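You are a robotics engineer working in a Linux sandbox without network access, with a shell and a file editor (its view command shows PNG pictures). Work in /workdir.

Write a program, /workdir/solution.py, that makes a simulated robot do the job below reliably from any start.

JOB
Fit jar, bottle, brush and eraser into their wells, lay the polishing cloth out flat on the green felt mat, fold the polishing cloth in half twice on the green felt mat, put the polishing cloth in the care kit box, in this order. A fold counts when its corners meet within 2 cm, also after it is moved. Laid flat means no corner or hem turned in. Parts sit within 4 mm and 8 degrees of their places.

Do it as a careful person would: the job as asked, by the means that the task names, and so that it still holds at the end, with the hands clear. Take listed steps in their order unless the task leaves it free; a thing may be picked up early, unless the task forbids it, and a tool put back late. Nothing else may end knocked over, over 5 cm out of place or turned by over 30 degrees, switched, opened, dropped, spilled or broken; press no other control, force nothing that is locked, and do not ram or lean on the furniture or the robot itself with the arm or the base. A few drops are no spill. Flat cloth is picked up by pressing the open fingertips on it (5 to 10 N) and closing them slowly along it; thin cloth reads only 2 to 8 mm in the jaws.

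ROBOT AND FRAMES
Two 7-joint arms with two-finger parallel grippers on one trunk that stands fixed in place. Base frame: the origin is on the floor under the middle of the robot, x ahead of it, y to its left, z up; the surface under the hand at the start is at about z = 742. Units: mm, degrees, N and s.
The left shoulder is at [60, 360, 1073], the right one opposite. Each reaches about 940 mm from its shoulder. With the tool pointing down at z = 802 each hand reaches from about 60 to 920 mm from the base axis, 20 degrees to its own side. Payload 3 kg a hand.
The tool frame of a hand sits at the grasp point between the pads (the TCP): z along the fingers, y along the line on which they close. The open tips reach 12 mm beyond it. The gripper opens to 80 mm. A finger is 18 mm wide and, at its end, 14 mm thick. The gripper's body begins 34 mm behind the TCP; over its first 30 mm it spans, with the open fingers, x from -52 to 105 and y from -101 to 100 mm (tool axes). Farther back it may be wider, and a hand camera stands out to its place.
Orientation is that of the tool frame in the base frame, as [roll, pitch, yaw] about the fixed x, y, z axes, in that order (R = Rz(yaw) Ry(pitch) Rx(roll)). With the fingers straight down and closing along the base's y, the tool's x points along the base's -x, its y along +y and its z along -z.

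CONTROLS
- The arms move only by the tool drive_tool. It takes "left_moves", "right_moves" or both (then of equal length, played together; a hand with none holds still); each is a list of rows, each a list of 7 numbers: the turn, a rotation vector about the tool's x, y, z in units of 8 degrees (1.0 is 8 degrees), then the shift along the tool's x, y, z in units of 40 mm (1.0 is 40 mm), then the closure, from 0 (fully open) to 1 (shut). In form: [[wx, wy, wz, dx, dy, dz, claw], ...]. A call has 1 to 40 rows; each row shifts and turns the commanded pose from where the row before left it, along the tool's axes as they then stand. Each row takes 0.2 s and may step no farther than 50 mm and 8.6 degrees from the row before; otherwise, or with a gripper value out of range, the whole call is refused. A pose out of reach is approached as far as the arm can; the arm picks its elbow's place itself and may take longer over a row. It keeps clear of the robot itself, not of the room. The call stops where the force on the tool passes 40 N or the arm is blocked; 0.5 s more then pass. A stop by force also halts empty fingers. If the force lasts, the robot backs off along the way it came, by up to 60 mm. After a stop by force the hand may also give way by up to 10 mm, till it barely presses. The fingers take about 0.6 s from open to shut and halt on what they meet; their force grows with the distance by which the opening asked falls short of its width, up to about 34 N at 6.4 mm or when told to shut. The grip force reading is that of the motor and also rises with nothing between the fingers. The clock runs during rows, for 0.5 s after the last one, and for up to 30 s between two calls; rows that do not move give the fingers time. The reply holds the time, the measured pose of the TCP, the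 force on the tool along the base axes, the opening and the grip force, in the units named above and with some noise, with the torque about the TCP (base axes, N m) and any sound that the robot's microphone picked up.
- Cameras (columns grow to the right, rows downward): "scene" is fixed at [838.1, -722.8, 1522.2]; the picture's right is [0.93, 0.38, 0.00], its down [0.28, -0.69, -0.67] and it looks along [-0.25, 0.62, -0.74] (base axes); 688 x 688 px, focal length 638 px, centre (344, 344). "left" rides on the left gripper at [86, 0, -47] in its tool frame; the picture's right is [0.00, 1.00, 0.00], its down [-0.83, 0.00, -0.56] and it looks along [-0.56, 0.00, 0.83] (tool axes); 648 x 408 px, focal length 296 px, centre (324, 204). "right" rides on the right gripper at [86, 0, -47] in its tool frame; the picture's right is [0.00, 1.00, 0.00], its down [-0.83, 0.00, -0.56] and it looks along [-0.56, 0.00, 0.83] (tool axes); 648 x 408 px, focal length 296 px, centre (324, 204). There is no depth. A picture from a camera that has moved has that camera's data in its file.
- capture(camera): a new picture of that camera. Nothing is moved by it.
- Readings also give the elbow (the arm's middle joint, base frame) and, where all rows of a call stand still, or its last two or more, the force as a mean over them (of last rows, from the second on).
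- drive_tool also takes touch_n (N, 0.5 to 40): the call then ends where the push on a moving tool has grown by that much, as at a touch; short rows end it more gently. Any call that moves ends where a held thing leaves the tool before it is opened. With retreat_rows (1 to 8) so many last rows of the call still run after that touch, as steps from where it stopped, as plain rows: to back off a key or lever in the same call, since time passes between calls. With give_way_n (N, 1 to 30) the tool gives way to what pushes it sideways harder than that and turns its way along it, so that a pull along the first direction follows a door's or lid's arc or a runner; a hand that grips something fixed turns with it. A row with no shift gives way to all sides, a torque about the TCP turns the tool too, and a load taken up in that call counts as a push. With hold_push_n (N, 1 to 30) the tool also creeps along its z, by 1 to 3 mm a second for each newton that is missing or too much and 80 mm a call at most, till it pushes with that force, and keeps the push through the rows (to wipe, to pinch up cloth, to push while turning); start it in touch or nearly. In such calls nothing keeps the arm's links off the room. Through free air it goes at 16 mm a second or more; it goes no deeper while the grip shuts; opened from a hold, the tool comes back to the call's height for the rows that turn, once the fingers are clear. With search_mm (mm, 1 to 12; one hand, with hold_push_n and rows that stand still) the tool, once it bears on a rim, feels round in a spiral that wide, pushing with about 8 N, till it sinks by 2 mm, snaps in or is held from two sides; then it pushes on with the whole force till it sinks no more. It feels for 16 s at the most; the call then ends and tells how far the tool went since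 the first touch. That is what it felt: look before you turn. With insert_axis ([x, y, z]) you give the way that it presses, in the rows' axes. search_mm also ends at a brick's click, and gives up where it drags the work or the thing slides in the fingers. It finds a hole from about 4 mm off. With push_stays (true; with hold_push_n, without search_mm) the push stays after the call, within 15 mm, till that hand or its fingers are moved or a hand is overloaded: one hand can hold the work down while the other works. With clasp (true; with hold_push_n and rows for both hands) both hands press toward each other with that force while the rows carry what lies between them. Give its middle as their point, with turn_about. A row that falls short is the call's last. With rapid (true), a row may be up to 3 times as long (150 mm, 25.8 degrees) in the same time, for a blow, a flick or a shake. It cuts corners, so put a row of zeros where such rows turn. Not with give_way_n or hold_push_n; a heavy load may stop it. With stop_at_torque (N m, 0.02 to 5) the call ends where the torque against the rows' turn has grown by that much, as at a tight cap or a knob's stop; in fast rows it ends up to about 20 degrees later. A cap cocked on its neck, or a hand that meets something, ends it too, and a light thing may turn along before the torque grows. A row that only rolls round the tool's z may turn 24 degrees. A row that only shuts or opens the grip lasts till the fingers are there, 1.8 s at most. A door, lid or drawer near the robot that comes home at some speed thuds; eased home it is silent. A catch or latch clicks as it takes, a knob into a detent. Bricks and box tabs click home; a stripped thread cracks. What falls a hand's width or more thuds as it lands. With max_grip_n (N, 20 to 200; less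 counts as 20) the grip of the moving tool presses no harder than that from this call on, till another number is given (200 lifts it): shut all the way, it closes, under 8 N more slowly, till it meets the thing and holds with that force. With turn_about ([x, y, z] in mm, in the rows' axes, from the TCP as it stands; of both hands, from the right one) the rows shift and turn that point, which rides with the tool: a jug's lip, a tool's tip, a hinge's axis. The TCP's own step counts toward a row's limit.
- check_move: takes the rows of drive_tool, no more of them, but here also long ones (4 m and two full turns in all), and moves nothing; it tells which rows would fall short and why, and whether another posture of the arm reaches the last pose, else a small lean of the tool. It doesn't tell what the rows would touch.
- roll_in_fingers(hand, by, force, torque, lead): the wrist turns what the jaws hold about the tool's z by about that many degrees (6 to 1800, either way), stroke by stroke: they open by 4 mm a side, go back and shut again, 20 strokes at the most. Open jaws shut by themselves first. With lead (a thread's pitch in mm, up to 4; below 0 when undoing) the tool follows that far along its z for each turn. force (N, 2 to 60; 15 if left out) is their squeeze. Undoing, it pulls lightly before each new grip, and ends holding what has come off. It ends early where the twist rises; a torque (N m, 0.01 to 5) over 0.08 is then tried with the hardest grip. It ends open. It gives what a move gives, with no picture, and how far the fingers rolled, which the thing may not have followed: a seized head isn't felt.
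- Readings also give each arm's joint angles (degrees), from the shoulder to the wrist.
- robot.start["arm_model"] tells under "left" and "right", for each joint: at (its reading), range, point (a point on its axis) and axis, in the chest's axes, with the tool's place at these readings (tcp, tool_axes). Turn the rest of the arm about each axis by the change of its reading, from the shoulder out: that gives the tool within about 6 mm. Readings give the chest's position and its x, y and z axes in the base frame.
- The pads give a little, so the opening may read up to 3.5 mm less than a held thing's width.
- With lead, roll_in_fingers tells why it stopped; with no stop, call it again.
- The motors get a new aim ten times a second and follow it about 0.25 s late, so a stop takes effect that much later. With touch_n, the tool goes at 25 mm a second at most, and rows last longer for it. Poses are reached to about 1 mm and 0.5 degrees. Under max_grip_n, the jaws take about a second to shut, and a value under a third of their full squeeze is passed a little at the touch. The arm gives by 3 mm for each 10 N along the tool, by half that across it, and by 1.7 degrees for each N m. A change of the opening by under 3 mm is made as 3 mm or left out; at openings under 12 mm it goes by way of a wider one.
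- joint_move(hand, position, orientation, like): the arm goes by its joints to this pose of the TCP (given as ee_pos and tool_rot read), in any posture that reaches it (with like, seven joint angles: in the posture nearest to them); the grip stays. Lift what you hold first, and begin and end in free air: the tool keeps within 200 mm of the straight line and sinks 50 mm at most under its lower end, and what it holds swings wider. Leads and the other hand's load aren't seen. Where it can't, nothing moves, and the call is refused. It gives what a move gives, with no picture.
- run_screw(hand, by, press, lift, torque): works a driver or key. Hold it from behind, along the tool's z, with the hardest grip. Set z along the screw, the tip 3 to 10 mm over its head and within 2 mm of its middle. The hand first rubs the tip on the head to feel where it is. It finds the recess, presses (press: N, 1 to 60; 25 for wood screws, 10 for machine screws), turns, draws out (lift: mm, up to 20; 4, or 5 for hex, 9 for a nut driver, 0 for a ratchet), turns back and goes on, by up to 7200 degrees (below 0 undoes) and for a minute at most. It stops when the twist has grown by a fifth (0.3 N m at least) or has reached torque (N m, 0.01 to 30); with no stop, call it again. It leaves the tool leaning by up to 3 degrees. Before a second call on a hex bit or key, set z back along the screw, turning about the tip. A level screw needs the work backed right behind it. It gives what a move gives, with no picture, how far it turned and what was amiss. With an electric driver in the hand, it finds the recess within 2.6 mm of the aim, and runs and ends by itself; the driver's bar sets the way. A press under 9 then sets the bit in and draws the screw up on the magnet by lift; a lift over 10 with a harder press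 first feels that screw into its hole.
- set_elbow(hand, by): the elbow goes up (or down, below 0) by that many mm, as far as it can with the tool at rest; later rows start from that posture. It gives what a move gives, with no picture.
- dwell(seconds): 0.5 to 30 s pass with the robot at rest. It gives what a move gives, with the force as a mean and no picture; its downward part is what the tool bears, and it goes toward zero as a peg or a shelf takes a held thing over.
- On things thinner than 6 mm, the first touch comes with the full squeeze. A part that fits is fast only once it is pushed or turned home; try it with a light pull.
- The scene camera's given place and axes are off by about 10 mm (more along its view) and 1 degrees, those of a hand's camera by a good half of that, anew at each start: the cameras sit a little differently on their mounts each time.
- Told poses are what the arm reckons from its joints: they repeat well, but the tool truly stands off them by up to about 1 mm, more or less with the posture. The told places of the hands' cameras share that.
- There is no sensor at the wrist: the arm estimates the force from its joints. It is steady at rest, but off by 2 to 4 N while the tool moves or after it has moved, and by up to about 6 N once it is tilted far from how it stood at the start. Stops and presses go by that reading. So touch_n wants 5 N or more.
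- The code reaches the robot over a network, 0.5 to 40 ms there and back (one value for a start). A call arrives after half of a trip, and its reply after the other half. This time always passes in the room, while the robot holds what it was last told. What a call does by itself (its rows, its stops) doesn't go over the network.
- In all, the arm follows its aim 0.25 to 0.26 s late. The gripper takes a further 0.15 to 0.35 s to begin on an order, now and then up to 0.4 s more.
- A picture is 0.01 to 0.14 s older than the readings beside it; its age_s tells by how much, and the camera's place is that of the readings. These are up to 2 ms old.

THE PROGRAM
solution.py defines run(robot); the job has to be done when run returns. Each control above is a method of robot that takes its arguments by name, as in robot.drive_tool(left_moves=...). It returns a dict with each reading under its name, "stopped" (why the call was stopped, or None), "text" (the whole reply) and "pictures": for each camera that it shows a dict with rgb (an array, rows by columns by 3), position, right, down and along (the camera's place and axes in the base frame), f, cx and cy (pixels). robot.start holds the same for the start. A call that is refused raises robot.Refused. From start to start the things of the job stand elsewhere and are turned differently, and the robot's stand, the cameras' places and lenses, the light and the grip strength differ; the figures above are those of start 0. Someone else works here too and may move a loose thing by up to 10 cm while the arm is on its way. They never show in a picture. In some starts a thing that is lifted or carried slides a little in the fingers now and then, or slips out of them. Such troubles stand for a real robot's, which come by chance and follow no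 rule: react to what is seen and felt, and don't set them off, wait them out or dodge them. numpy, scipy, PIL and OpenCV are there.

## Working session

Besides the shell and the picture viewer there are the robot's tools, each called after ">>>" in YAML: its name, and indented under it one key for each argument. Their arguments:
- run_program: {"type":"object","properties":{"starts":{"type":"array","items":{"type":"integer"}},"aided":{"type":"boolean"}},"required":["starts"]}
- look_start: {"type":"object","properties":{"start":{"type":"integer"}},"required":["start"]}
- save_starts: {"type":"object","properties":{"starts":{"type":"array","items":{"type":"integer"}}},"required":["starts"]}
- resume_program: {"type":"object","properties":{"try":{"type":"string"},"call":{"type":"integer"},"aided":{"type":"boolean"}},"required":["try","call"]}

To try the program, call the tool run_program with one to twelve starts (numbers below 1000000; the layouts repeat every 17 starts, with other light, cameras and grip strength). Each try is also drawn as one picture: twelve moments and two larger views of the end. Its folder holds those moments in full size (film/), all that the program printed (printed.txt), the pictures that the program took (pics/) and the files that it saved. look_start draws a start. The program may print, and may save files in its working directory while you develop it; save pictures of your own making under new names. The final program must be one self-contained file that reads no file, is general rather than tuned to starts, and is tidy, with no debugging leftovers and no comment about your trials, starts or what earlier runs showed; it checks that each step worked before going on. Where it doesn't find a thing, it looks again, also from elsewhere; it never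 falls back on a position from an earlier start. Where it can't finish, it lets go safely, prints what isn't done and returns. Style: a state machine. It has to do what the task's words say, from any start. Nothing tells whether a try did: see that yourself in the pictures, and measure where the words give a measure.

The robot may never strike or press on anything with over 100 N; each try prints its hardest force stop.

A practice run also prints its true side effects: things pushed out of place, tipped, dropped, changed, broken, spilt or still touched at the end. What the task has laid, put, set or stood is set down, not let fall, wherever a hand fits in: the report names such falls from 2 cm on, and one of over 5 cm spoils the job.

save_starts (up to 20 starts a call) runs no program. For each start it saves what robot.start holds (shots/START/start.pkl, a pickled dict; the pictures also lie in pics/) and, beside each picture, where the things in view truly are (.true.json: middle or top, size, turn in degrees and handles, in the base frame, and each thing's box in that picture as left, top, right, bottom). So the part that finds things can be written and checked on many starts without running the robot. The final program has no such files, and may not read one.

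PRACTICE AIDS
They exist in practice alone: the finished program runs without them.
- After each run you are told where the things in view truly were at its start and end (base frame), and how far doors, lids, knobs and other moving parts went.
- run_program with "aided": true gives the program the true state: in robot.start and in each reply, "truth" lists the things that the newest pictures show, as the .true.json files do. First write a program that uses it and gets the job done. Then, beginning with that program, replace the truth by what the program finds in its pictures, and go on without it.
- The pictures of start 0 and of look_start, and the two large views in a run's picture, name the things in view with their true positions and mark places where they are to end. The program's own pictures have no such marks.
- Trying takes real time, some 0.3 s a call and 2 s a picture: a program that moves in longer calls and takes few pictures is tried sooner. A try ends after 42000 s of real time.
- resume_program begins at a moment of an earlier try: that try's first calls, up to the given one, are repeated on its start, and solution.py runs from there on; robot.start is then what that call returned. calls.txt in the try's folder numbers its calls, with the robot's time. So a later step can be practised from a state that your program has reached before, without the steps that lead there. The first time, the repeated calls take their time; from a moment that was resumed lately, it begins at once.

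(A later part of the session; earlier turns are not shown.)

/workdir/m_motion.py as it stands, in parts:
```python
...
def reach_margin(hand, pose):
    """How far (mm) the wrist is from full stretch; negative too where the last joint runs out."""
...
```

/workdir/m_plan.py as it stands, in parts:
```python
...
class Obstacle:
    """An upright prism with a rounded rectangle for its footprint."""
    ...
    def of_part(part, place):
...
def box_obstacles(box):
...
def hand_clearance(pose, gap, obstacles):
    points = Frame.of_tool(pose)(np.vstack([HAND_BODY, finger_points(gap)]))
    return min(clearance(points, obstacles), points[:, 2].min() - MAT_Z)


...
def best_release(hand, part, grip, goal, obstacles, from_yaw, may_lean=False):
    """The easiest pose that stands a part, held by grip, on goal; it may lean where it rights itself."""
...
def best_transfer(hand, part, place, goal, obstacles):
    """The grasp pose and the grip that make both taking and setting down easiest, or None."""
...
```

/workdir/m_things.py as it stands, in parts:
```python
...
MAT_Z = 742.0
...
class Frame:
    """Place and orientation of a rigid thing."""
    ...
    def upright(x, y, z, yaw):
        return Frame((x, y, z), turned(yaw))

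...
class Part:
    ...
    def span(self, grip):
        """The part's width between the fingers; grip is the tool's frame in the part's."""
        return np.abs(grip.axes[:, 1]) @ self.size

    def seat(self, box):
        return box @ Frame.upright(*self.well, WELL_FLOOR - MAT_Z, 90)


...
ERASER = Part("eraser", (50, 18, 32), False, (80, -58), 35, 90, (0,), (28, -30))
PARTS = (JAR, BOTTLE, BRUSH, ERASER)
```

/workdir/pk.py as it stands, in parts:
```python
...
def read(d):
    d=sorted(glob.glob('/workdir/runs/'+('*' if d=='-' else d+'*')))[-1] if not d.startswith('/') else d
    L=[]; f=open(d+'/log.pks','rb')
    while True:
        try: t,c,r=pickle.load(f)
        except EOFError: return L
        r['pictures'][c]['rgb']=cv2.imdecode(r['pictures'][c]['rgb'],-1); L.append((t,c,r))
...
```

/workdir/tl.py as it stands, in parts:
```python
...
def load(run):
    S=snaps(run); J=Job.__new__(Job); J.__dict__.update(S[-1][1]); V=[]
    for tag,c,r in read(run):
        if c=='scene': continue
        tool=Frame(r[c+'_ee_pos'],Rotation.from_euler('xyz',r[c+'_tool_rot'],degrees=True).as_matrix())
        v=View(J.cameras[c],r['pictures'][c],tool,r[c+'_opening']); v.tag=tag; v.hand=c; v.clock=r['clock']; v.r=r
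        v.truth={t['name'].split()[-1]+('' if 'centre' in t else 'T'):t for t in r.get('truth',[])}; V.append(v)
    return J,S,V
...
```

```bash
cd /workdir && cat m_fabric.py devjob.py build.py sm.py lp.py mp.py tl.py dev_drop.py
```

```text
# ---------------------------------------------------------------------------
# The looks of the cloth
# ---------------------------------------------------------------------------

CLOTH_SIDE = 302.0


def redness(view):
    red, green, blue = cv2.split(view.colours)
    return np.minimum(red - green, 3 * (green - blue)) / (red + green + 0.05)


class Silhouette:
    """The cloth from above: the largest patch of ground that is orange in every view that shows it."""

    def __init__(self, views, centre, level=MAT_Z + 2):
        origin = np.round(centre[:2]) - (400, 560)
        ground = lattice(origin[0] + np.arange(800), origin[1] + np.arange(1120), (level,)).reshape(1120, 800, 3)
        seen, bare = np.zeros((2, *ground.shape[:2]), bool)
        for view in views:
            pixels = view.project(ground).astype(np.float32)
            shown = view.lookup(view.clear, pixels)
            seen |= shown
            bare |= shown & (cv2.remap(redness(view), pixels, None, cv2.INTER_LINEAR) < 0.07)
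        mask = cv2.morphologyEx((seen & ~bare).astype(np.uint8), cv2.MORPH_OPEN, np.ones((3, 3)))
        contours = cv2.findContours(mask, cv2.RETR_EXTERNAL, cv2.CHAIN_APPROX_NONE)[0]
        contour = max(contours, key=cv2.contourArea, default=np.zeros((1, 1, 2), np.int32))
        inside = cv2.fillPoly(np.zeros_like(mask), [contour], 1)
        self.rim = contour[:, 0] + origin
        self.points = ground[inside > 0][:, :2]
        self.centre = self.points.mean(axis=0)
        self.share = len(self.points) / CLOTH_SIDE ** 2
        hidden = ndimage.binary_dilation(~seen, iterations=3)[contour[:, 0, 1], contour[:, 0, 0]]
        self.cut = self.rim[hidden]

    @property
    def found(self):
        return self.share > 0.08

    @property
    def whole(self):
        return self.found and len(self.cut) < 15

    @property
    def yaw(self):
        """The turn of the smallest rectangle round it, between -45 and 45 degrees."""
        return wrap(cv2.minAreaRect(self.rim.astype(np.float32))[2], 90)

    def extent(self, direction):
        return np.ptp(self.rim @ heading(direction))

    def edge(self, direction, aside=0.0, length=110.0):
        """The middle and the outward bearing of a stretch of the rim that faces in direction."""
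        out, left = heading(direction), heading(direction + 90)
        local = (self.rim - self.centre) @ np.c_[left, out] - (aside, 0)
        stations = np.arange(-length / 2, length / 2 + 1, 5)
        depths = [local[np.abs(local[:, 0] - station) < 2, 1].max(initial=-np.inf) for station in stations]
        met = np.isfinite(depths)
        slope, depth = np.polyfit(stations[met], np.array(depths)[met], 1)
        return self.centre + left * aside + out * depth, direction - math.degrees(math.atan(slope))

    def corners(self, yaw):
        """Its outermost points: near left, near right, far right and far left."""
        return np.array([self.rim[np.argmax(self.rim @ heading(yaw + turn))] for turn in (135, 225, 315, 45)])

    def worst_corner(self):
        """Of the points where its edges would meet, the one farthest off the rim: how far, the point, its bearing."""
        found = []
        for direction in self.yaw + np.arange(0, 360, 90):
            (first, facing), (second, turned_facing) = self.edge(direction, 80, 60), self.edge(direction + 90, -80, 60)
            normals = np.array([heading(facing), heading(turned_facing)])
            point = np.linalg.lstsq(normals, np.sum(normals * (first, second), axis=1), rcond=None)[0]
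            found.append((np.linalg.norm(self.rim - point, axis=1).min(), point, direction + 45))
        return max(found, key=lambda corner: corner[0])

    @property
    def spread(self):
        return self.share > 0.985

    @property
    def flat(self):
        return self.spread and self.worst_corner()[0] < 7

    def folded(self, times):
        """Whether it has the outline of a cloth folded in half so many times."""
        short, long = sorted(self.extent(self.yaw + turn) for turn in (0, 90))
        if times == 1:
            return 0.47 < self.share < 0.59 and short < 172 and 285 < long < 328
        return 0.22 < self.share < 0.34 and long < 190

    def stayed(self, view, slack):
        """Whether a later picture still shows cloth all over it, but for slack along the rim."""
        points = self.points[::23]
        points = points[[cv2.pointPolygonTest(self.rim.astype(np.float32), point.tolist(), True) > slack for point in points]]
        pixels = view.project(np.insert(points, 2, MAT_Z + 2, axis=1))
        shown = view.lookup(view.clear, pixels)
        return np.sum(view.lookup(redness(view), pixels)[shown] < 0.07) < 8 + 0.01 * shown.sum()
import pickle,time,glob,os,traceback,io
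np.set_printoptions(precision=1,suppress=True,linewidth=200)
class Spy:
    def __init__(s,robot):
        s.r=robot; s.start=robot.start; s.Refused=robot.Refused; s.log=[]; s.n=0; s.truth=robot.start.get('truth'); s.last=robot.start; s.tag=''
        s.f=open('trace.txt','w'); s.pic=open('log.pks','wb'); s.k=0; s.known={}
    def say(s,*a): print(*a,file=s.f,flush=True)
    def __getattr__(s,name):
        def f(**k):
            t=time.time(); r=getattr(s.r,name)(**k); s.n+=1
            if 'clock' in r:
                s.last=r
                hs=[h for h in HANDS if h+'_moves' in k or k.get('hand')==h]
                line='#%d t=%.1f real %.0f n=%d %s %s'%(s.n,r['clock'],time.time()-t,len(k.get('left_moves') or k.get('right_moves') or []),{a:b for a,b in k.items() if 'moves' not in a} or '',r['stopped'] or '')
                for h in hs: line+=' | %s %s %s F%s o%.1f g%.0f'%(h[0],r[h+'_ee_pos'],r[h+'_tool_rot'],r[h+'_force'],r[h+'_opening'],r[h+'_grip_force'])
                extra=[l for l in r['text'].split('\n') if not l.startswith(('left','right','clock','chest','stopped')) or ' hand' in l[:12]]
                s.say(line,*extra)
            if name=='capture':
                d={**s.last,**r}; c=k['camera']; p=dict(d['pictures'][c]); p['rgb']=cv2.imencode('.png',p['rgb'],[cv2.IMWRITE_PNG_COMPRESSION,1])[1]; d['pictures']={c:p}
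                pickle.dump((s.tag,c,d),s.pic); s.pic.flush(); s.say('#%d pic %d %s %s'%(s.n,s.k,c,s.tag)); s.k+=1
                for t in r.get('truth',[]):
                    n=t['name']; v=np.array(t.get('own_corners') or t.get('centre') or t.get('top')).round().astype(int).tolist()
                    v=(v,t.get('turn'),t.get('lies_open'),t.get('top_z'))
                    if s.known.get(n)!=v:
                        s.known[n]=v; s.say('     truth',n,*[x for x in v if x is not None])
            return r
        return f
class Pick(pickle.Pickler):
    def persistent_id(s,o):
        if isinstance(o,Spy): return 'spy'
        if isinstance(o,Part): return 'part:'+o.name
        if isinstance(o,type) and o.__name__ in globals() and globals()[o.__name__] is o: return 'class:'+o.__name__
def unpick(f,spy):
    u=pickle.Unpickler(f)
    u.persistent_load=lambda i: spy if i=='spy' else next(p for p in PARTS if p.name==i[5:]) if i[:5]=='part:' else globals()[i[6:]]
    return u.load()
QUIET=('choose_part','let_go','carry_part','study_cloth','take_part','survey','insert_part','turn_strip','turn_packet')
def note(*a): SPY.say('   >',*a)
def spread(C): return [round(float(np.linalg.norm(np.subtract(C[i],C[j])))) for i,j in((0,1),(1,2),(2,3),(3,0),(0,2),(1,3))]
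_see=ClothStates.see_cloth
def see_noted(self,*a,**k):
    c=_see(self,*a,**k); K=c.corners(c.yaw); t=SPY.known.get('polishing cloth')
    note('cloth share %.3f yaw %.1f'%(c.share,c.yaw),c.centre.round(),K.astype(int).tolist(),spread(K),'TRUE',t and (spread(t[0]),t[2:]))
    return c
ClothStates.see_cloth=see_noted
def run(robot):
    global SPY
    SPY=spy=Spy(robot); job=Job(spy); name='survey'
    if RESUME:
        best=None
        for f in glob.glob('/workdir/runs/%s*/snap_*.pkl'%RESUME[0]):
            if abs(float(f.split('snap_')[1].split('_')[0])-robot.start['clock'])<0.06 and (best is None or f>best): 
                d=unpick(open(f,'rb'),spy)
                if np.allclose(d[1]['arms'].reading['right_ee_pos']+d[1]['arms'].reading['left_ee_pos'],robot.start['right_ee_pos']+robot.start['left_ee_pos'],atol=1): best=f; name,state=d
        job.__dict__.update(state); name=RESUME[1] if len(RESUME)>1 else name
    k=[0]
    def wrapped(n,fn):
        def w():
            spy.tag=n; k[0]+=1
            with open('snap_%.1f_%03d_%s.pkl'%(job.arms.reading['clock'],k[0],n),'wb') as f: Pick(f).dump((n,{a:b for a,b in job.__dict__.items() if type(b).__name__!="function"}))
            spy.say('== %s %s (after call %d)'%(n,job.part.name if job.part else '',spy.n)); n in QUIET or print(n,end=' ')
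            if n in STOP.split(','): return None
            t=time.process_time(); nxt=fn(); spy.say('   cpu %.1f'%(time.process_time()-t)); return nxt
        w.__name__=n; return w
    import inspect,re
    src=open('/workdir/solution.py').read()
    for n in set(re.findall(r'self\.(\w+)(?= if | else |$|,|\))',src,re.M))|{name}:
        fn=getattr(type(job),n,None)
        if inspect.isfunction(fn) and len(inspect.signature(fn).parameters)==1 and 'def %s(self)'%n in src: setattr(job,n,wrapped(n,getattr(job,n)))
    job.survey_=getattr(job,name)
    try: job.run(job.survey_)
    except Exception: traceback.print_exc(); spy.say(traceback.format_exc())
"""python3 build.py [dev [resume_run_dir [state]]]"""
import sys,os
names=[n for n in('head','motion','things','plan','vision','fabric','job','cloth','main') if os.path.exists(f'/workdir/m_{n}.py')]
parts=[open(f'/workdir/m_{n}.py').read().strip('\n') for n in names]
src='\n\n\n'.join(parts)+'\n'
if len(sys.argv)>1:
    src+='\n\nRESUME=%r\nSTOP=%r\n'%(sys.argv[2:],os.environ.get('STOP',''))+open('/workdir/devjob.py').read()+''.join(open(f).read() for f in os.environ.get('EXTRA','').split())
open('/workdir/solution.py','w').write(src)
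compile(src,'solution.py','exec'); print(len(src.split('\n')),'lines')
import sys,glob,re,numpy as np
def spread(C): return [round(float(np.linalg.norm(np.subtract(C[i],C[j])))) for i,j in((0,1),(1,2),(2,3),(3,0),(0,2),(1,3))]
first=sys.argv[2].split(',') if len(sys.argv)>2 else ['fold_once','turn_strip','fold_twice','turn_packet','stow_cloth','check_all']
for d in sorted(glob.glob('/workdir/runs/'+sys.argv[1]+'*')):
    print(d.split('/')[-1]); st=''
    for l in open(d+'/trace.txt'):
        if l.startswith('=='): st=l.split()[1]; call=l.split()[-1][:-1]
        if st not in first: continue
        m=re.match(r'\s+truth polishing cloth (\[\[.*\]\])(.*)',l)
        if m:
            C=np.array(eval(m[1])); s=spread(C)
            if max(s)<100: print('  %-11s %4s'%(st,call),C.mean(0).round()[:2],(C-C.mean(0)).round().astype(int)[:,:2].tolist(),'MAX',max(s),m[2])
            else: print('  %-11s %4s'%(st,call),C[:,:2].tolist(),s[:4],m[2])
        if "'max_grip_n': 20}" in l: print('      grip',re.findall(r' o([\d.]+) g(\d+)',l),'STOP' if 'stopped' in l else '')
import sys,glob,re
for d in sorted(glob.glob('/workdir/runs/'+sys.argv[1]+'*')):
    print(d.split('/')[-1],' '.join('%s%s:%s'%(m[0],m[1][0],m[2]) for m in re.findall(r'pic (\d+) (\w+) (\w*)',open(d+'/trace.txt').read()) if re.search(sys.argv[2],m[2])))
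# python3 mp.py cols scale run:idx,idx run:idx ...
import sys
from pk import read
from vw import grid,crop
ims=[];lab=[]
for a in sys.argv[3:]:
    r,ix=a.split(':'); L=read(r)
    for i in map(int,ix.split(',')): ims.append(crop(L[i][2]['pictures'][L[i][1]])[:,:,::-1]); lab.append(f'{r} {i} {L[i][0]}')
grid(ims,int(sys.argv[1]),'v/a.jpg',float(sys.argv[2]),lab)
import pickle,time,sys,glob,os
from pk import read
from vw import grid
exec('\n\n'.join(open(f'/workdir/m_{n}.py').read() for n in('head','motion','things','plan','vision','fabric','job','cloth','main') if os.path.exists(f'/workdir/m_{n}.py')))
exec(open('/workdir/devjob.py').read().split('def note')[0])
def note(*a): print('   >',*a)
def snaps(run):
    d=sorted(glob.glob('/workdir/runs/'+run+'*'))[-1] if run[0]!='/' else run
    return [unpick(open(f,'rb'),None) for f in sorted(glob.glob(d+'/snap_*'),key=lambda f:int(f.split('snap_')[1].split('_')[1]))]
def load(run):
    S=snaps(run); J=Job.__new__(Job); J.__dict__.update(S[-1][1]); V=[]
    for tag,c,r in read(run):
        if c=='scene': continue
        tool=Frame(r[c+'_ee_pos'],Rotation.from_euler('xyz',r[c+'_tool_rot'],degrees=True).as_matrix())
        v=View(J.cameras[c],r['pictures'][c],tool,r[c+'_opening']); v.tag=tag; v.hand=c; v.clock=r['clock']; v.r=r
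        v.truth={t['name'].split()[-1]+('' if 'centre' in t else 'T'):t for t in r.get('truth',[])}; V.append(v)
    return J,S,V
def draw(v,models,scale=1):
    im=np.clip(v.colours*200,0,255).astype(np.uint8)[:,:,::-1].copy(); im[~v.clear]//=2
    im=cv2.resize(im,None,fx=scale,fy=scale,interpolation=cv2.INTER_CUBIC)
    for m in models:
        for u in (v.project(m.place(m.outline(v,m.place)[0]))+.5)*scale-.5:
            if abs(u).max()<5000: cv2.circle(im,tuple(u.round().astype(int)),1,(0,0,255),-1)
    return im
_carry=Job.carry_part; DROPPED=set()
def carry_part(self):
    hold,arms=self.hold,self.arms
    if hold.part in DROPPED or not hold.into_well: return _carry(self)
    DROPPED.add(hold.part); rng=np.random.default_rng(int(self.robot.start['left_ee_pos'][0]*10)+len(DROPPED))
    start, obstacles = arms.aim[hold.hand], self.obstacles()
    _, hold.release = best_release(hold.hand, hold.part, hold.grip, hold.goal, obstacles, start[3])
    hover = raised(hold.release, 29)
    cargo = hold.grip.inverse()(np.vstack([band.vertices[::5] for band in LOOKS[hold.part]]))
    R=low_route(hold.hand, start, hover, cargo, obstacles)
    loc=self.box.inverse()(R[:,:3]); ok=[i for i in range(1,len(R)) if abs(loc[i,1]-100)<16 and abs(loc[i,0])<150 or (abs(loc[i,1])<100 and 50<loc[i,0]<95)] or [len(R)-2]
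    k=int(rng.choice(ok)); arms.go(hold.hand,*R[:k+1],step=35)
    arms.go(hold.hand,R[k]+vec(*rng.uniform(-6,6,2),0,0,0,0)); arms.set_gap({hold.hand:min(80,arms.opening(hold.hand)+30)}); note('DROP',hold.part.name,loc[k])
    return self.let_go
Job.carry_part=carry_part
```

```bash
cd /workdir && ls runs | tail -30 | tr '\n' ' '; cat t_plan.py | head -40; d=$(ls -d runs/070*65*); grep -n "^==" $d/trace.txt | head -40; ls $d
```

```text
068_start43 068_start44 068_start45 068_start46 068_start47 068_start48 069_start49 069_start50 069_start51 069_start52 069_start53 069_start54 069_start55 069_start56 069_start57 069_start58 069_start59 069_start60 070_start61 070_start62 070_start63 070_start64 070_start65 070_start66 070_start67 070_start68 070_start69 070_start70 070_start71 070_start72 import json,time
for f in('head','motion','things','plan'): exec(open(f'/workdir/m_{f}.py').read())
np.set_printoptions(precision=0,suppress=True)
for s in range(17):
    T={t['name'].split()[-1]:t for c in('scene','right','left') for t in json.load(open(f'shots/{s}/pics/000_{c}.true.json'))['things'] if 'centre' in t}
    box=Frame.upright(*T['box']['centre'][:2],MAT_Z,0)
    P={p:Frame.upright(*T[p.name]['centre'][:2],MAT_Z,T[p.name]['yaw']) for p in PARTS}
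    out=[]; t=time.time()
    for p in PARTS:
        ob=box_obstacles(box)+[Obstacle.of_part(q,P[q]) for q in PARTS if q!=p]
        b=best_transfer('right',p,P[p],p.seat(box),ob)
        if b:
            e,W=best_release('right',p,b[2],p.seat(box),ob,b[0][3])
            out.append('%s y%.0f p%.0f r%.0f c%.0f > y%.0f r%.0f c%.1f'%(p.name[:3],*b[0][3:5],reach_margin('right',b[0]),hand_clearance(b[0],open_gap(p),ob),W[3],reach_margin('right',W),hand_clearance(W,p.span+6,ob)))
        else: out.append(p.name+' RELAY')
        P[p]=p.seat(box)
    print(s,' | '.join(out),'%.1f'%(time.time()-t))
1:== survey jar (after call 0)
56:== choose_part jar (after call 20)
58:== take_part jar (after call 20)
79:== carry_part jar (after call 32)
82:== insert_part jar (after call 33)
93:== let_go jar (after call 39)
101:== choose_part bottle (after call 42)
103:== take_part bottle (after call 42)
121:== carry_part bottle (after call 52)
124:== insert_part bottle (after call 53)
133:== let_go bottle (after call 57)
141:== choose_part brush (after call 60)
143:== take_part brush (after call 60)
160:== carry_part brush (after call 69)
163:== insert_part brush (after call 70)
176:== let_go brush (after call 78)
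184:== choose_part eraser (after call 81)
186:== take_part eraser (after call 81)
203:== carry_part eraser (after call 90)
206:== insert_part eraser (after call 91)
220:== let_go eraser (after call 100)
228:== choose_part  (after call 103)
230:== study_cloth  (after call 103)
241:== smooth_cloth  (after call 109)
256:== study_cloth  (after call 120)
287:== smooth_cloth  (after call 140)
302:== study_cloth  (after call 151)
333:== smooth_cloth  (after call 171)
348:== study_cloth  (after call 182)
379:== smooth_cloth  (after call 202)
394:== study_cloth  (after call 213)
425:== smooth_cloth  (after call 233)
440:== study_cloth  (after call 244)
471:== smooth_cloth  (after call 264)
486:== study_cloth  (after call 275)
517:== smooth_cloth  (after call 295)
532:== study_cloth  (after call 306)
557:== smooth_cloth  (after call 322)
572:== study_cloth  (after call 333)
589:== smooth_cloth  (after call 343)
calls.txt
film
film.png
log.pks
pics
printed.txt
snap_0.0_001_survey.pkl
snap_103.4_016_let_go.pkl
snap_106.3_017_choose_part.pkl
snap_106.3_018_take_part.pkl
snap_116.3_019_carry_part.pkl
snap_122.6_020_insert_part.pkl
snap_131.4_021_let_go.pkl
snap_134.2_022_choose_part.pkl
snap_134.2_023_study_cloth.pkl
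snap_140.5_024_smooth_cloth.pkl
snap_150.4_025_study_cloth.pkl
snap_165.2_026_smooth_cloth.pkl
snap_17.8_002_choose_part.pkl
snap_17.8_003_take_part.pkl
snap_174.9_027_study_cloth.pkl
snap_191.1_028_smooth_cloth.pkl
snap_200.9_029_study_cloth.pkl
snap_215.9_030_smooth_cloth.pkl
snap_225.7_031_study_cloth.pkl
snap_240.6_032_smooth_cloth.pkl
snap_250.4_033_study_cloth.pkl
snap_266.6_034_smooth_cloth.pkl
snap_276.7_035_study_cloth.pkl
snap_293.1_036_smooth_cloth.pkl
snap_302.9_037_study_cloth.pkl
snap_316.3_038_smooth_cloth.pkl
snap_325.8_039_study_cloth.pkl
snap_333.6_040_smooth_cloth.pkl
snap_343.5_041_study_cloth.pkl
snap_351.4_042_smooth_cloth.pkl
snap_361.3_043_study_cloth.pkl
snap_369.1_044_smooth_cloth.pkl
snap_379.0_045_study_cloth.pkl
snap_386.7_046_smooth_cloth.pkl
snap_396.8_047_study_cloth.pkl
snap_404.6_048_smooth_cloth.pkl
snap_414.9_049_study_cloth.pkl
snap_422.8_050_smooth_cloth.pkl
snap_44.0_004_carry_part.pkl
snap_48.2_005_insert_part.pkl
snap_54.5_006_let_go.pkl
snap_57.3_007_choose_part.pkl
snap_57.3_008_take_part.pkl
snap_67.6_009_carry_part.pkl
snap_72.9_010_insert_part.pkl
snap_77.0_011_let_go.pkl
snap_80.1_012_choose_part.pkl
snap_80.1_013_take_part.pkl
snap_89.4_014_carry_part.pkl
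snap_95.5_015_insert_part.pkl
solution.py
trace.txt
```

```bash
cd /workdir && d=$(ls -d runs/070*65*); sed -n '186,262p' $d/trace.txt | cut -c1-330 | grep -v truth
cat > t_plan.py <<'E'
import json,time
for f in('head','motion','things','plan'): exec(open(f'/workdir/m_{f}.py').read())
np.set_printoptions(precision=0,suppress=True)
from dataclasses import replace
for s in range(17):
    T={t['name'].split()[-1]:t for c in('scene','right','left') for t in json.load(open(f'shots/{s}/pics/000_{c}.true.json'))['things'] if 'centre' in t}
    box=Frame.upright(*T['box']['centre'][:2],MAT_Z,0)
    P={p:Frame.upright(*T[p.name]['centre'][:2],MAT_Z,T[p.name]['yaw']) for p in PARTS}
    out=[]; t=time.time()
    for p in PARTS:
      ob=box_obstacles(box)+[Obstacle.of_part(q,P[q]) for q in PARTS if q!=p]
      for pp in ([p] if p is not ERASER else [p,replace(p,pitches=(28,))]):
        b=best_transfer('right',pp,P[p],p.seat(box),ob)
        if b:
            e,W=best_release('right',p,b[2],p.seat(box),ob,b[0][3])
            out.append('%s y%.0f p%.0f r%.0f > y%.0f r%.0f c%.1f'%(p.name[:3],*b[0][3:5],reach_margin('right',b[0]),W[3],reach_margin('right',W),hand_clearance(W,p.span(b[2])+6,ob)))
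        else: out.append(p.name+' RELAY')
      P[p]=p.seat(box)
    print(s,' | '.join(out[2:]))
E
python3 t_plan.py
```

```text
== take_part eraser (after call 81)
#82 t=107.1 real 1 n=1   | r [774.0, -491.0, 889.4] [180.0, 0.1, -90.0] F[1.1, -0.7, 0.0] o35.1 g0
#83 t=110.6 real 7 n=15   | r [784.6, -140.4, 890.1] [179.7, -30.0, 14.2] F[0.6, -2.8, -0.4] o72.3 g0
#84 pic 25 right take_part
#85 t=112.0 real 3 n=4   | r [784.6, -140.2, 811.9] [179.7, -30.0, 14.2] F[1.2, -1.4, 0.6] o72.3 g0
#86 pic 26 right take_part
#87 t=112.7 real 1 n=1   | r [784.0, -141.8, 802.3] [179.8, -30.0, 13.6] F[1.6, -0.3, 0.6] o72.3 g0
#88 t=114.4 real 3 n=6 {'touch_n': 10}  | r [784.5, -142.1, 777.6] [179.7, -30.0, 13.6] F[1.6, -1.5, -1.7] o72.3 g0
#89 t=116.3 real 5 n=1 {'max_grip_n': 30}  | r [784.5, -142.2, 777.8] [179.8, -30.0, 13.6] F[1.8, -1.7, 0.9] o45.6 g24
#90 pic 27 right take_part
   cpu 0.2
== carry_part eraser (after call 90)
#91 t=122.6 real 22 n=28   | r [735.4, -477.5, 814.7] [-179.9, -30.2, 0.2] F[4.1, -0.6, -1.4] o45.6 g24
   cpu 0.1
== insert_part eraser (after call 91)
#92 pic 28 right insert_part
#93 t=124.0 real 5 n=2   | r [735.8, -477.6, 808.0] [-179.9, -30.2, 0.1] F[0.4, 0.8, -0.4] o45.6 g24
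#94 t=125.0 real 3 n=2   | r [735.8, -477.4, 808.1] [-179.9, -30.2, 0.2] F[0.0, 0.8, -0.3] o45.6 g24
#95 t=125.9 real 3 n=2   | r [737.0, -478.0, 807.0] [180.0, -29.7, 0.2] F[1.3, -1.6, -2.5] o45.6 g24
#96 t=126.8 real 3 n=2   | r [735.7, -477.2, 807.0] [180.0, -29.7, 0.2] F[1.0, -1.7, -3.1] o45.6 g24
#97 t=127.7 real 3 n=2   | r [736.9, -478.0, 807.5] [-179.9, -30.2, 0.2] F[1.9, -1.1, 0.1] o45.6 g24
#98 t=128.6 real 3 n=2   | r [736.2, -478.0, 807.3] [-179.9, -30.2, 0.2] F[1.6, -1.7, -1.8] o45.6 g24
#99 t=129.9 real 4 n=4 {'touch_n': 6}  | r [736.4, -478.1, 796.6] [-179.9, -30.2, 0.1] F[2.8, -0.5, 1.5] o45.6 g24
#100 t=131.4 real 5 n=5 {'touch_n': 7}  | r [736.5, -478.3, 785.7] [179.8, -30.3, 0.3] F[2.5, -3.1, 2.5] o45.6 g24
   cpu 0.5
== let_go eraser (after call 100)
#101 t=132.5 real 4 n=1   | r [736.8, -478.4, 784.0] [179.8, -30.3, 0.3] F[2.8, -2.6, -0.3] o53.4 g0
#102 t=134.2 real 3 n=6   | r [736.0, -478.1, 890.3] [179.9, -30.0, 0.3] F[0.4, -0.3, 0.0] o53.4 g0
#103 pic 29 right let_go
   cpu 0.5
== choose_part  (after call 103)
   cpu 0.0
== study_cloth  (after call 103)
#104 t=135.4 real 2 n=1   | r [736.1, -477.9, 890.3] [179.9, -30.0, 0.3] F[0.6, -0.4, -0.1] o53.4 g0
#105 t=136.5 real 2 n=24   | r [699.8, -473.4, 902.8] [-179.7, -26.7, -21.5] F[3.5, -1.7, -0.3] o80.1 g0 right hand out of reach, approached as far as the arm can: row 3 (row 3: joint 5, 6 at its end (1 is at the shoulder); short by 3.0 mm and 2.0 degrees)
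#106 t=137.2 real 1 n=22   | r [696.7, -473.1, 903.6] [-179.9, -26.7, -22.8] F[1.3, -1.2, 1.2] o80.1 g0 right hand out of reach, approached as far as the arm can: row 1 (row 1: joint 5, 6 at its end (1 is at the shoulder); short by 11.0 mm and 6.0 degrees)
#107 t=138.0 real 1 n=1   | l [429.5, 419.9, 998.9] [-179.7, -0.1, 179.9] F[0.8, -1.8, 0.6] o80.1 g0
#108 t=140.5 real 3 n=10   | l [696.4, 150.6, 1029.8] [179.9, -20.0, 170.6] F[0.3, -3.1, 0.6] o80.1 g0
#109 pic 30 left study_cloth
   > cloth share 0.401 yaw 2.6 [692. 146.] [[586, 226], [526, 79], [845, 96], [870, 194]] [159, 319, 101, 286, 290, 363] TRUE ([133, 289, 115, 279, 256, 356], (0.39, 774.0))
   cpu 0.2
== smooth_cloth  (after call 109)
#110 t=141.5 real 2 n=1   | l [696.0, 151.1, 1030.0] [180.0, -19.9, 170.7] F[0.4, -2.1, 0.5] o80.1 g0
#111 t=144.0 real 4 n=10   | l [430.0, 419.8, 1000.6] [-179.9, -0.2, -180.0] F[1.3, -1.0, 0.2] o80.1 g0
#112 t=144.7 real 1 n=1   | r [696.7, -473.4, 903.8] [-179.9, -26.7, -22.8] F[1.6, -1.2, 2.1] o80.1 g0
#113 t=145.4 real 2 n=14   | r [695.4, -469.2, 903.4] [-179.9, -26.7, -23.3] F[1.2, -3.3, 0.2] o80.1 g0 right hand out of reach, approached as far as the arm can: row 1 (row 1: joint 5, 6 at its end (1 is at the shoulder); short by 40.0 mm and 5.0 degrees)
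#114 t=146.1 real 2 n=14   | r [695.5, -464.7, 903.6] [-179.9, -26.7, -23.3] F[-0.4, -2.7, 0.1] o80.1 g0 right hand out of reach, approached as far as the arm can: row 1 (row 1: joint 5, 6 at its end (1 is at the shoulder); short by 40.0 mm and 5.0 degrees)
#115 pic 31 right smooth_cloth
#116 t=146.9 real 2 n=13   | r [693.3, -453.8, 903.3] [-179.4, -26.4, -25.1] F[2.4, -2.2, -1.4] o80.1 g0 right hand out of reach, approached as far as the arm can: row 1 (row 1: joint 5, 6 at its end (1 is at the shoulder); short by 34.0 mm and 4.0 degrees)
#117 t=147.6 real 2 n=39   | r [691.4, -445.1, 902.1] [-179.4, -26.3, -25.9] F[0.4, -1.8, -0.4] o80.1 g0 right hand out of reach, approached as far as the arm can: row 1 (row 1: joint 5, 6 at its end (1 is at the shoulder); short by 6.0 mm and 1.0 degrees)
#118 t=149.0 real 3 n=40   | r [690.3, -436.2, 901.0] [-179.0, -26.1, -27.0] F[0.7, -2.6, -0.8] o80.1 g0 right hand out of reach, approached as far as the arm can: row 4 (row 4: joint 5, 6 at its end (1 is at the shoulder); short by 4.0 mm and 1.0 degrees)
#119 t=149.7 real 2 n=14   | r [686.3, -429.6, 894.4] [-179.0, -25.4, -29.0] F[2.0, 0.0, 0.3] o80.1 g0 right hand out of reach, approached as far as the arm can: row 1 (row 1: joint 5, 6 at its end (1 is at the shoulder); short by 8.0 mm and 3.0 degrees)
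#120 t=150.4 real 1 n=2   | r [686.3, -429.2, 896.7] [-178.9, -25.4, -29.0] F[1.7, -0.9, 0.9] o80.1 g0 right hand out of reach, approached as far as the arm can: row 1 (row 1: joint 5, 6 at its end (1 is at the shoulder); short by 23.0 mm and 0.0 degrees)
   cpu 0.2
== study_cloth  (after call 120)
#121 t=151.1 real 1 n=1   | r [686.3, -429.2, 896.5] [-179.0, -25.4, -29.0] F[1.8, -0.9, 0.7] o80.1 g0
#122 t=151.8 real 1 n=19   | r [685.2, -427.2, 898.2] [-178.6, -25.8, -30.2] F[2.3, -2.7, 0.4] o80.1 g0 right hand out of reach, approached as far as the arm can: row 1 (row 1: joint 5, 6 at its end (1 is at the shoulder); short by 16.0 mm and 7.0 degrees)
#123 t=152.5 real 1 n=19   | r [684.7, -425.1, 899.9] [-178.1, -26.1, -31.4] F[2.8, -0.6, -0.1] o80.1 g0 right hand out of reach, approached as far as the arm can: row 1 (row 1: joint 5, 6 at its end (1 is at the shoulder); short by 16.0 mm and 7.0 degrees)
#124 pic 32 right study_cloth
0 bru y16 p-0 r33 > y90 r75 c3.0 | era y197 p-30 r83 > y180 r36 c2.1 | era y17 p28 r158 > y-0 r184 c1.8
1 bru y138 p-0 r53 > y90 r75 c3.0 | era y203 p-30 r47 > y180 r36 c2.1 | era y23 p28 r191 > y-0 r184 c1.8
2 bru y92 p-0 r252 > y90 r71 c3.0 | era y44 p-30 r59 > y180 r16 c2.1 | eraser RELAY
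3 bru y69 p-0 r34 > y90 r75 c3.0 | era y44 p28 r145 > y-0 r184 c1.8 | era y44 p28 r145 > y-0 r184 c1.8
4 bru y113 p-0 r73 > y90 r71 c3.0 | era y135 p-30 r179 > y180 r16 c2.1 | era y-45 p28 r62 > y-0 r181 c1.8
5 bru y88 p-0 r258 > y90 r75 c3.0 | era y97 p28 r45 > y-0 r184 c1.8 | era y97 p28 r45 > y-0 r184 c1.8
6 bru y103 p-0 r40 > y90 r71 c3.0 | era y47 p-30 r141 > y180 r16 c2.1 | eraser RELAY
7 bru y101 p-0 r222 > y90 r71 c3.0 | era y54 p28 r73 > y-0 r181 c1.8 | era y54 p28 r73 > y-0 r181 c1.8
8 bru y120 p-0 r133 > y90 r26 c3.0 | era y166 p-30 r55 > y180 r36 c2.1 | era y-14 p28 r52 > y-0 r136 c1.8
9 bru y68 p-0 r287 > y90 r64 c3.0 | era y57 p28 r99 > y-0 r174 c1.8 | era y57 p28 r99 > y-0 r174 c1.8
10 bru y94 p-0 r223 > y90 r75 c3.0 | era y105 p-30 r144 > y180 r26 c2.1 | era y105 p28 r192 > y-0 r185 c1.8
11 bru y146 p-0 r49 > y90 r75 c3.0 | era y106 p-30 r39 > y180 r36 c2.1 | era y106 p28 r129 > y-0 r184 c1.8
12 bru y-20 p-0 r123 > y90 r71 c3.0 | era y95 p-30 r177 > y180 r16 c2.1 | era y95 p28 r232 > y-0 r181 c1.8
13 bru y1 p-0 r99 > y90 r25 c3.0 | era y38 p28 r134 > y-0 r136 c1.8 | era y38 p28 r134 > y-0 r136 c1.8
14 bru y117 p-0 r208 > y90 r64 c3.0 | era y194 p-30 r36 > y180 r7 c2.1 | era y14 p28 r105 > y-0 r174 c1.8
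15 bru y-5 p-0 r131 > y90 r75 c3.0 | era y93 p28 r54 > y-0 r184 c1.8 | era y93 p28 r54 > y-0 r184 c1.8
16 bru y97 p10 r29 > y90 r65 c3.0 | era y45 p28 r143 > y-0 r181 c1.8 | era y45 p28 r143 > y-0 r181 c1.8
```

```bash
cd /workdir && python3 sm.py 069 fold_twice,turn_packet,stow_cloth,check_all | cut -c1-150 | head -120
```

```text
069_start49
  fold_twice   188 [[522, 98], [825, 89], [820, 93], [515, 105]] [303, 6, 305, 10]  0.52 763.0
      grip [('5.6', '18'), ('2.2', '40')] 
  fold_twice   188 [782.  89.] [[-4, 5], [13, -8], [11, -1], [-20, 3]] MAX 35  0.11 911.0
  fold_twice   188 [657. 100.] [[1, 2], [12, -8], [1, 0], [-13, 4]] MAX 28  0.29 778.0
  stow_cloth   225 [545.  36.] [[-3, 1], [8, 11], [-1, 1], [-5, -13]] MAX 28  0.26 775.0
      grip [('4.2', '21')] 
  stow_cloth   225 [548.  38.] [[-4, 1], [10, 13], [2, -1], [-8, -12]] MAX 31  0.24 788.0
  stow_cloth   225 [565. -84.] [[-4, 6], [15, 9], [-2, -8], [-8, -7]] MAX 28  0.23 837.0
  stow_cloth   225 [ 564. -198.] [[-4, 6], [16, 8], [-4, -9], [-8, -6]] MAX 29  0.25 815.0
  check_all    244 [ 565. -198.] [[-5, 6], [16, 8], [-3, -8], [-9, -6]] MAX 29  0.29 775.0
069_start50
  fold_twice   193 [[523, 67], [826, 62], [820, 66], [514, 74]] [303, 7, 306, 11]  0.52 762.0
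      grip [('14.5', '16'), ('2.2', '16')] 
      grip [('14.5', '15'), ('2.2', '17')] 
      grip [('14.5', '16'), ('2.2', '16')] 
      grip [('14.5', '15'), ('2.2', '17')] 
  fold_twice   216 [[522, 63], [822, 65], [814, 75], [513, 64]] [300, 13, 301, 9]  0.51 763.0
      grip [('2.4', '17'), ('3.4', '17')] 
  fold_twice   240 [[520, 52], [825, 66], [818, 76], [516, 53]] [305, 12, 303, 5]  0.52 762.0
      grip [('2.4', '17'), ('3.6', '17')] 
  fold_twice   262 [[522, 38], [821, 60], [823, 71], [520, 37]] [300, 11, 305, 4]  0.5 762.0
      grip [('3.2', '18'), ('3.7', '16')] 
  fold_twice   262 [780.  54.] [[-4, -5], [11, -6], [11, 12], [-17, -2]] MAX 33  0.1 913.0
  fold_twice   262 [671.  38.] [[-3, -4], [4, -6], [2, 15], [-4, -5]] MAX 21  0.28 784.0
  stow_cloth   297 [557. -64.] [[4, -2], [6, 4], [-16, 2], [5, -4]] MAX 22  0.28 778.0
      grip [('4.8', '18')] 
  stow_cloth   297 [552. -58.] [[4, -2], [6, 4], [-16, 1], [5, -4]] MAX 23  0.25 786.0
  stow_cloth   297 [ 562. -196.] [[4, -1], [9, -1], [-16, -2], [2, 3]] MAX 25  0.22 835.0
  stow_cloth   297 [ 557. -312.] [[4, 0], [10, 0], [-15, -2], [2, 4]] MAX 25  0.24 813.0
  check_all    316 [ 557. -312.] [[4, 0], [10, 0], [-15, -3], [2, 4]] MAX 25  0.28 786.0
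069_start51
  fold_twice   198 [[520, 96], [821, 94], [817, 96], [512, 103]] [301, 5, 305, 11]  0.51 762.0
      grip [('14.1', '17'), ('2.2', '22')] 
      grip [('14.1', '18'), ('2.2', '22')] 
      grip [('14.1', '18'), ('2.2', '22')] 
      grip [('14.1', '18'), ('2.2', '21')] 
  fold_twice   222 [[522, 94], [815, 97], [808, 105], [515, 96]] [293, 11, 293, 7]  0.51 762.0
      grip [('2.4', '24'), ('5.3', '23')] 
  fold_twice   244 [[515, 79], [820, 97], [814, 105], [511, 81]] [306, 10, 304, 5]  0.51 763.0
      grip [('2.6', '22'), ('2.1', '24')] 
  fold_twice   266 [[527, 87], [814, 100], [789, 129], [521, 83]] [287, 38, 272, 7]  0.51 765.0
      grip [('3.2', '21'), ('2.2', '20')] 
  fold_twice   266 [768. 119.] [[4, 14], [14, -33], [6, 9], [-24, 10]] MAX 64  0.1 926.0
  fold_twice   266 [645.  96.] [[-8, 10], [35, -30], [-10, 10], [-16, 10]] MAX 65  0.31 781.0
  stow_cloth   301 [544.  29.] [[-10, -7], [36, 28], [-12, -7], [-14, -14]] MAX 65  0.31 772.0
      grip [('2.6', '24')] 
  stow_cloth   301 [550.  34.] [[-12, -6], [39, 26], [-13, -6], [-15, -14]] MAX 67  0.3 779.0
  stow_cloth   301 [571. -72.] [[-11, -4], [42, 20], [-15, -6], [-16, -11]] MAX 66  0.28 822.0
  stow_cloth   301 [ 570. -188.] [[-12, -4], [44, 16], [-17, -8], [-16, -6]] MAX 67  0.29 800.0
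  check_all    320 [ 570. -187.] [[-12, -4], [44, 16], [-16, -7], [-16, -6]] MAX 66  0.31 780.0
069_start52
  fold_twice   195 [[520, 96], [823, 94], [818, 97], [514, 102]] [303, 6, 304, 9]  0.51 762.0
      grip [('4.7', '21'), ('2.1', '22')] 
  fold_twice   195 [762.  91.] [[-23, -6], [18, 2], [30, 8], [-26, -4]] MAX 59  0.15 910.0
  fold_twice   195 [662.  90.] [[2, -16], [14, 6], [-4, 20], [-10, -11]] MAX 36  0.27 784.0
  stow_cloth   230 [553.  32.] [[16, 0], [-7, 14], [-20, -2], [12, -12]] MAX 36  0.27 777.0
      grip [('2.3', '22')] 
  stow_cloth   230 [546.  38.] [[15, 1], [-5, 16], [-21, -5], [12, -11]] MAX 36  0.26 785.0
  stow_cloth   230 [556. -68.] [[16, 6], [-4, 21], [-22, -20], [11, -6]] MAX 46  0.25 822.0
  stow_cloth   230 [ 552. -185.] [[16, 10], [-4, 14], [-22, -18], [8, -5]] MAX 47  0.29 799.0
  check_all    249 [ 552. -184.] [[16, 9], [-4, 13], [-22, -16], [8, -6]] MAX 46  0.32 785.0
069_start53
  fold_twice   183 [[521, 68], [824, 66], [819, 68], [515, 73]] [303, 5, 304, 8]  0.51 762.0
      grip [('6.7', '19'), ('2.2', '26')] 
  fold_twice   183 [784.  58.] [[-2, -10], [14, 6], [10, 11], [-22, -7]] MAX 38  0.14 909.0
  fold_twice   183 [658.  66.] [[3, -10], [11, 8], [-3, 14], [-12, -12]] MAX 30  0.29 777.0
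  stow_cloth   216 [546. -69.] [[10, 3], [-8, 11], [-14, -3], [12, -11]] MAX 30  0.3 768.0
      grip [('4.8', '26')] 
  stow_cloth   216 [538. -68.] [[9, 5], [-8, 12], [-12, -8], [12, -9]] MAX 29  0.26 785.0
  stow_cloth   216 [ 540. -196.] [[10, 5], [-6, 10], [-14, -13], [10, -3]] MAX 29  0.26 831.0
  stow_cloth   216 [ 538. -312.] [[9, 5], [-4, 9], [-13, -13], [9, -1]] MAX 28  0.26 808.0
  check_all    235 [ 538. -312.] [[10, 4], [-4, 10], [-14, -12], [8, -2]] MAX 29  0.29 777.0
069_start54
  fold_twice   273 [[520, 96], [822, 91], [820, 93], [515, 104]] [302, 3, 305, 9]  0.51 762.0
      grip [('2.4', '18'), ('2.7', '18')] 
  fold_twice   293 [[517, 94], [821, 81], [817, 86], [518, 100]] [304, 6, 299, 6]  0.51 760.0
      grip [('3.5', '18'), ('3.2', '18')] 
  fold_twice   293 [783.  81.] [[-10, -1], [18, -3], [11, 7], [-20, -2]] MAX 38  0.13 912.0
  fold_twice   293 [657.  87.] [[-1, -1], [9, -3], [-1, 6], [-7, -2]] MAX 17  0.27 781.0
  stow_cloth   328 [551.  34.] [[1, -2], [2, 8], [-6, 0], [2, -6]] MAX 16  0.27 779.0
      grip [('5.4', '17')] 
  stow_cloth   328 [549.  36.] [[1, -2], [2, 8], [-6, -2], [3, -6]] MAX 15  0.26 788.0
  stow_cloth   328 [555. -82.] [[1, 2], [2, 6], [-6, -4], [2, -4]] MAX 12  0.24 825.0
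  stow_cloth   328 [ 551. -198.] [[0, 0], [2, 4], [-3, -3], [1, 0]] MAX 9  0.24 803.0
  check_all    347 [ 551. -198.] [[0, 0], [2, 4], [-3, -3], [1, 0]] MAX 9  0.28 770.0
069_start55
069_start56
  fold_twice   263 [[516, 91], [819, 95], [816, 97], [511, 104]] [303, 4, 305, 14]  0.52 762.0
      grip [('4.9', '18'), ('3.2', '17')] 
  fold_twice   263 [782.  80.] [[-10, -2], [16, 4], [16, 4], [-24, -6]] MAX 42  0.13 917.0
  fold_twice   263 [662.  84.] [[-4, -2], [6, 4], [4, 8], [-7, -10]] MAX 22  0.27 791.0
  stow_cloth   295 [550.  30.] [[1, -4], [-4, 6], [-6, 4], [9, -6]] MAX 19  0.27 787.0
      grip [('5.7', '18')] 
  stow_cloth   295 [546.  33.] [[1, -2], [-5, 5], [-6, 1], [9, -4]] MAX 17  0.23 790.0
  stow_cloth   295 [556. -98.] [[2, 1], [-4, 0], [-6, -3], [8, 1]] MAX 16  0.22 835.0
  stow_cloth   295 [ 554. -214.] [[2, 0], [-3, 0], [-5, -2], [5, 2]] MAX 13  0.24 812.0
  check_all    314 [ 554. -214.] [[2, 0], [-3, 0], [-5, -2], [5, 2]] MAX 13  0.28 774.0
069_start57
  fold_twice   178 [[521, 69], [824, 63], [820, 66], [515, 75]] [303, 5, 305, 8]  0.51 762.0
      grip [('3.4', '17'), ('2.1', '17')] 
  fold_twice   178 [784.  70.] [[-14, -4], [26, -3], [12, 11], [-24, -5]] MAX 52  0.15 911.0
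  fold_twice   178 [656.  79.] [[10, -7], [12, -3], [-16, 14], [-4, -4]] MAX 33  0.28 787.0
  stow_cloth   212 [551. -65.] [[7, 9], [4, 10], [-16, -15], [4, -5]] MAX 33  0.28 783.0
      grip [('2.3', '18')] 
  stow_cloth   212 [551. -63.] [[8, 10], [4, 10], [-16, -15], [4, -4]] MAX 35  0.26 784.0
  stow_cloth   212 [ 548. -174.] [[6, 10], [5, 10], [-13, -18], [3, -3]] MAX 34  0.25 822.0
  stow_cloth   212 [ 544. -291.] [[4, 11], [6, 10], [-11, -18], [2, -4]] MAX 33  0.26 798.0
  check_all    231 [ 544. -291.] [[4, 11], [6, 11], [-11, -18], [2, -3]] MAX 34  0.27 787.0
069_start58
  fold_twice   187 [[520, 67], [823, 63], [815, 68], [511, 75]] [303, 10, 304, 12]  0.52 762.0
      grip [('2.3', '25'), ('2.2', '24')] 
  fold_twice   210 [[520, 66], [821, 60], [818, 63], [516, 70]] [301, 4, 302, 6]  0.51 763.0
      grip [('4.5', '23'), ('4.1', '21')] 
  fold_twice   210 [770.  50.] [[-15, -16], [20, 5], [18, 33], [-23, -23]] MAX 75  0.14 913.0
  fold_twice   210 [650.  54.] [[-1, -19], [20, 9], [-18, 38], [-2, -28]] MAX 68  0.3 789.0
069_start59
  fold_twice   179 [[573, 95], [875, 89], [871, 95], [567, 101]] [302, 7, 304, 9]  0.51 762.0
      grip [('3.7', '22'), ('2.2', '21')] 
  fold_twice   179 [823.  90.] [[-5, -4], [25, -8], [14, 12], [-35, 2]] MAX 61  0.15 912.0
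```

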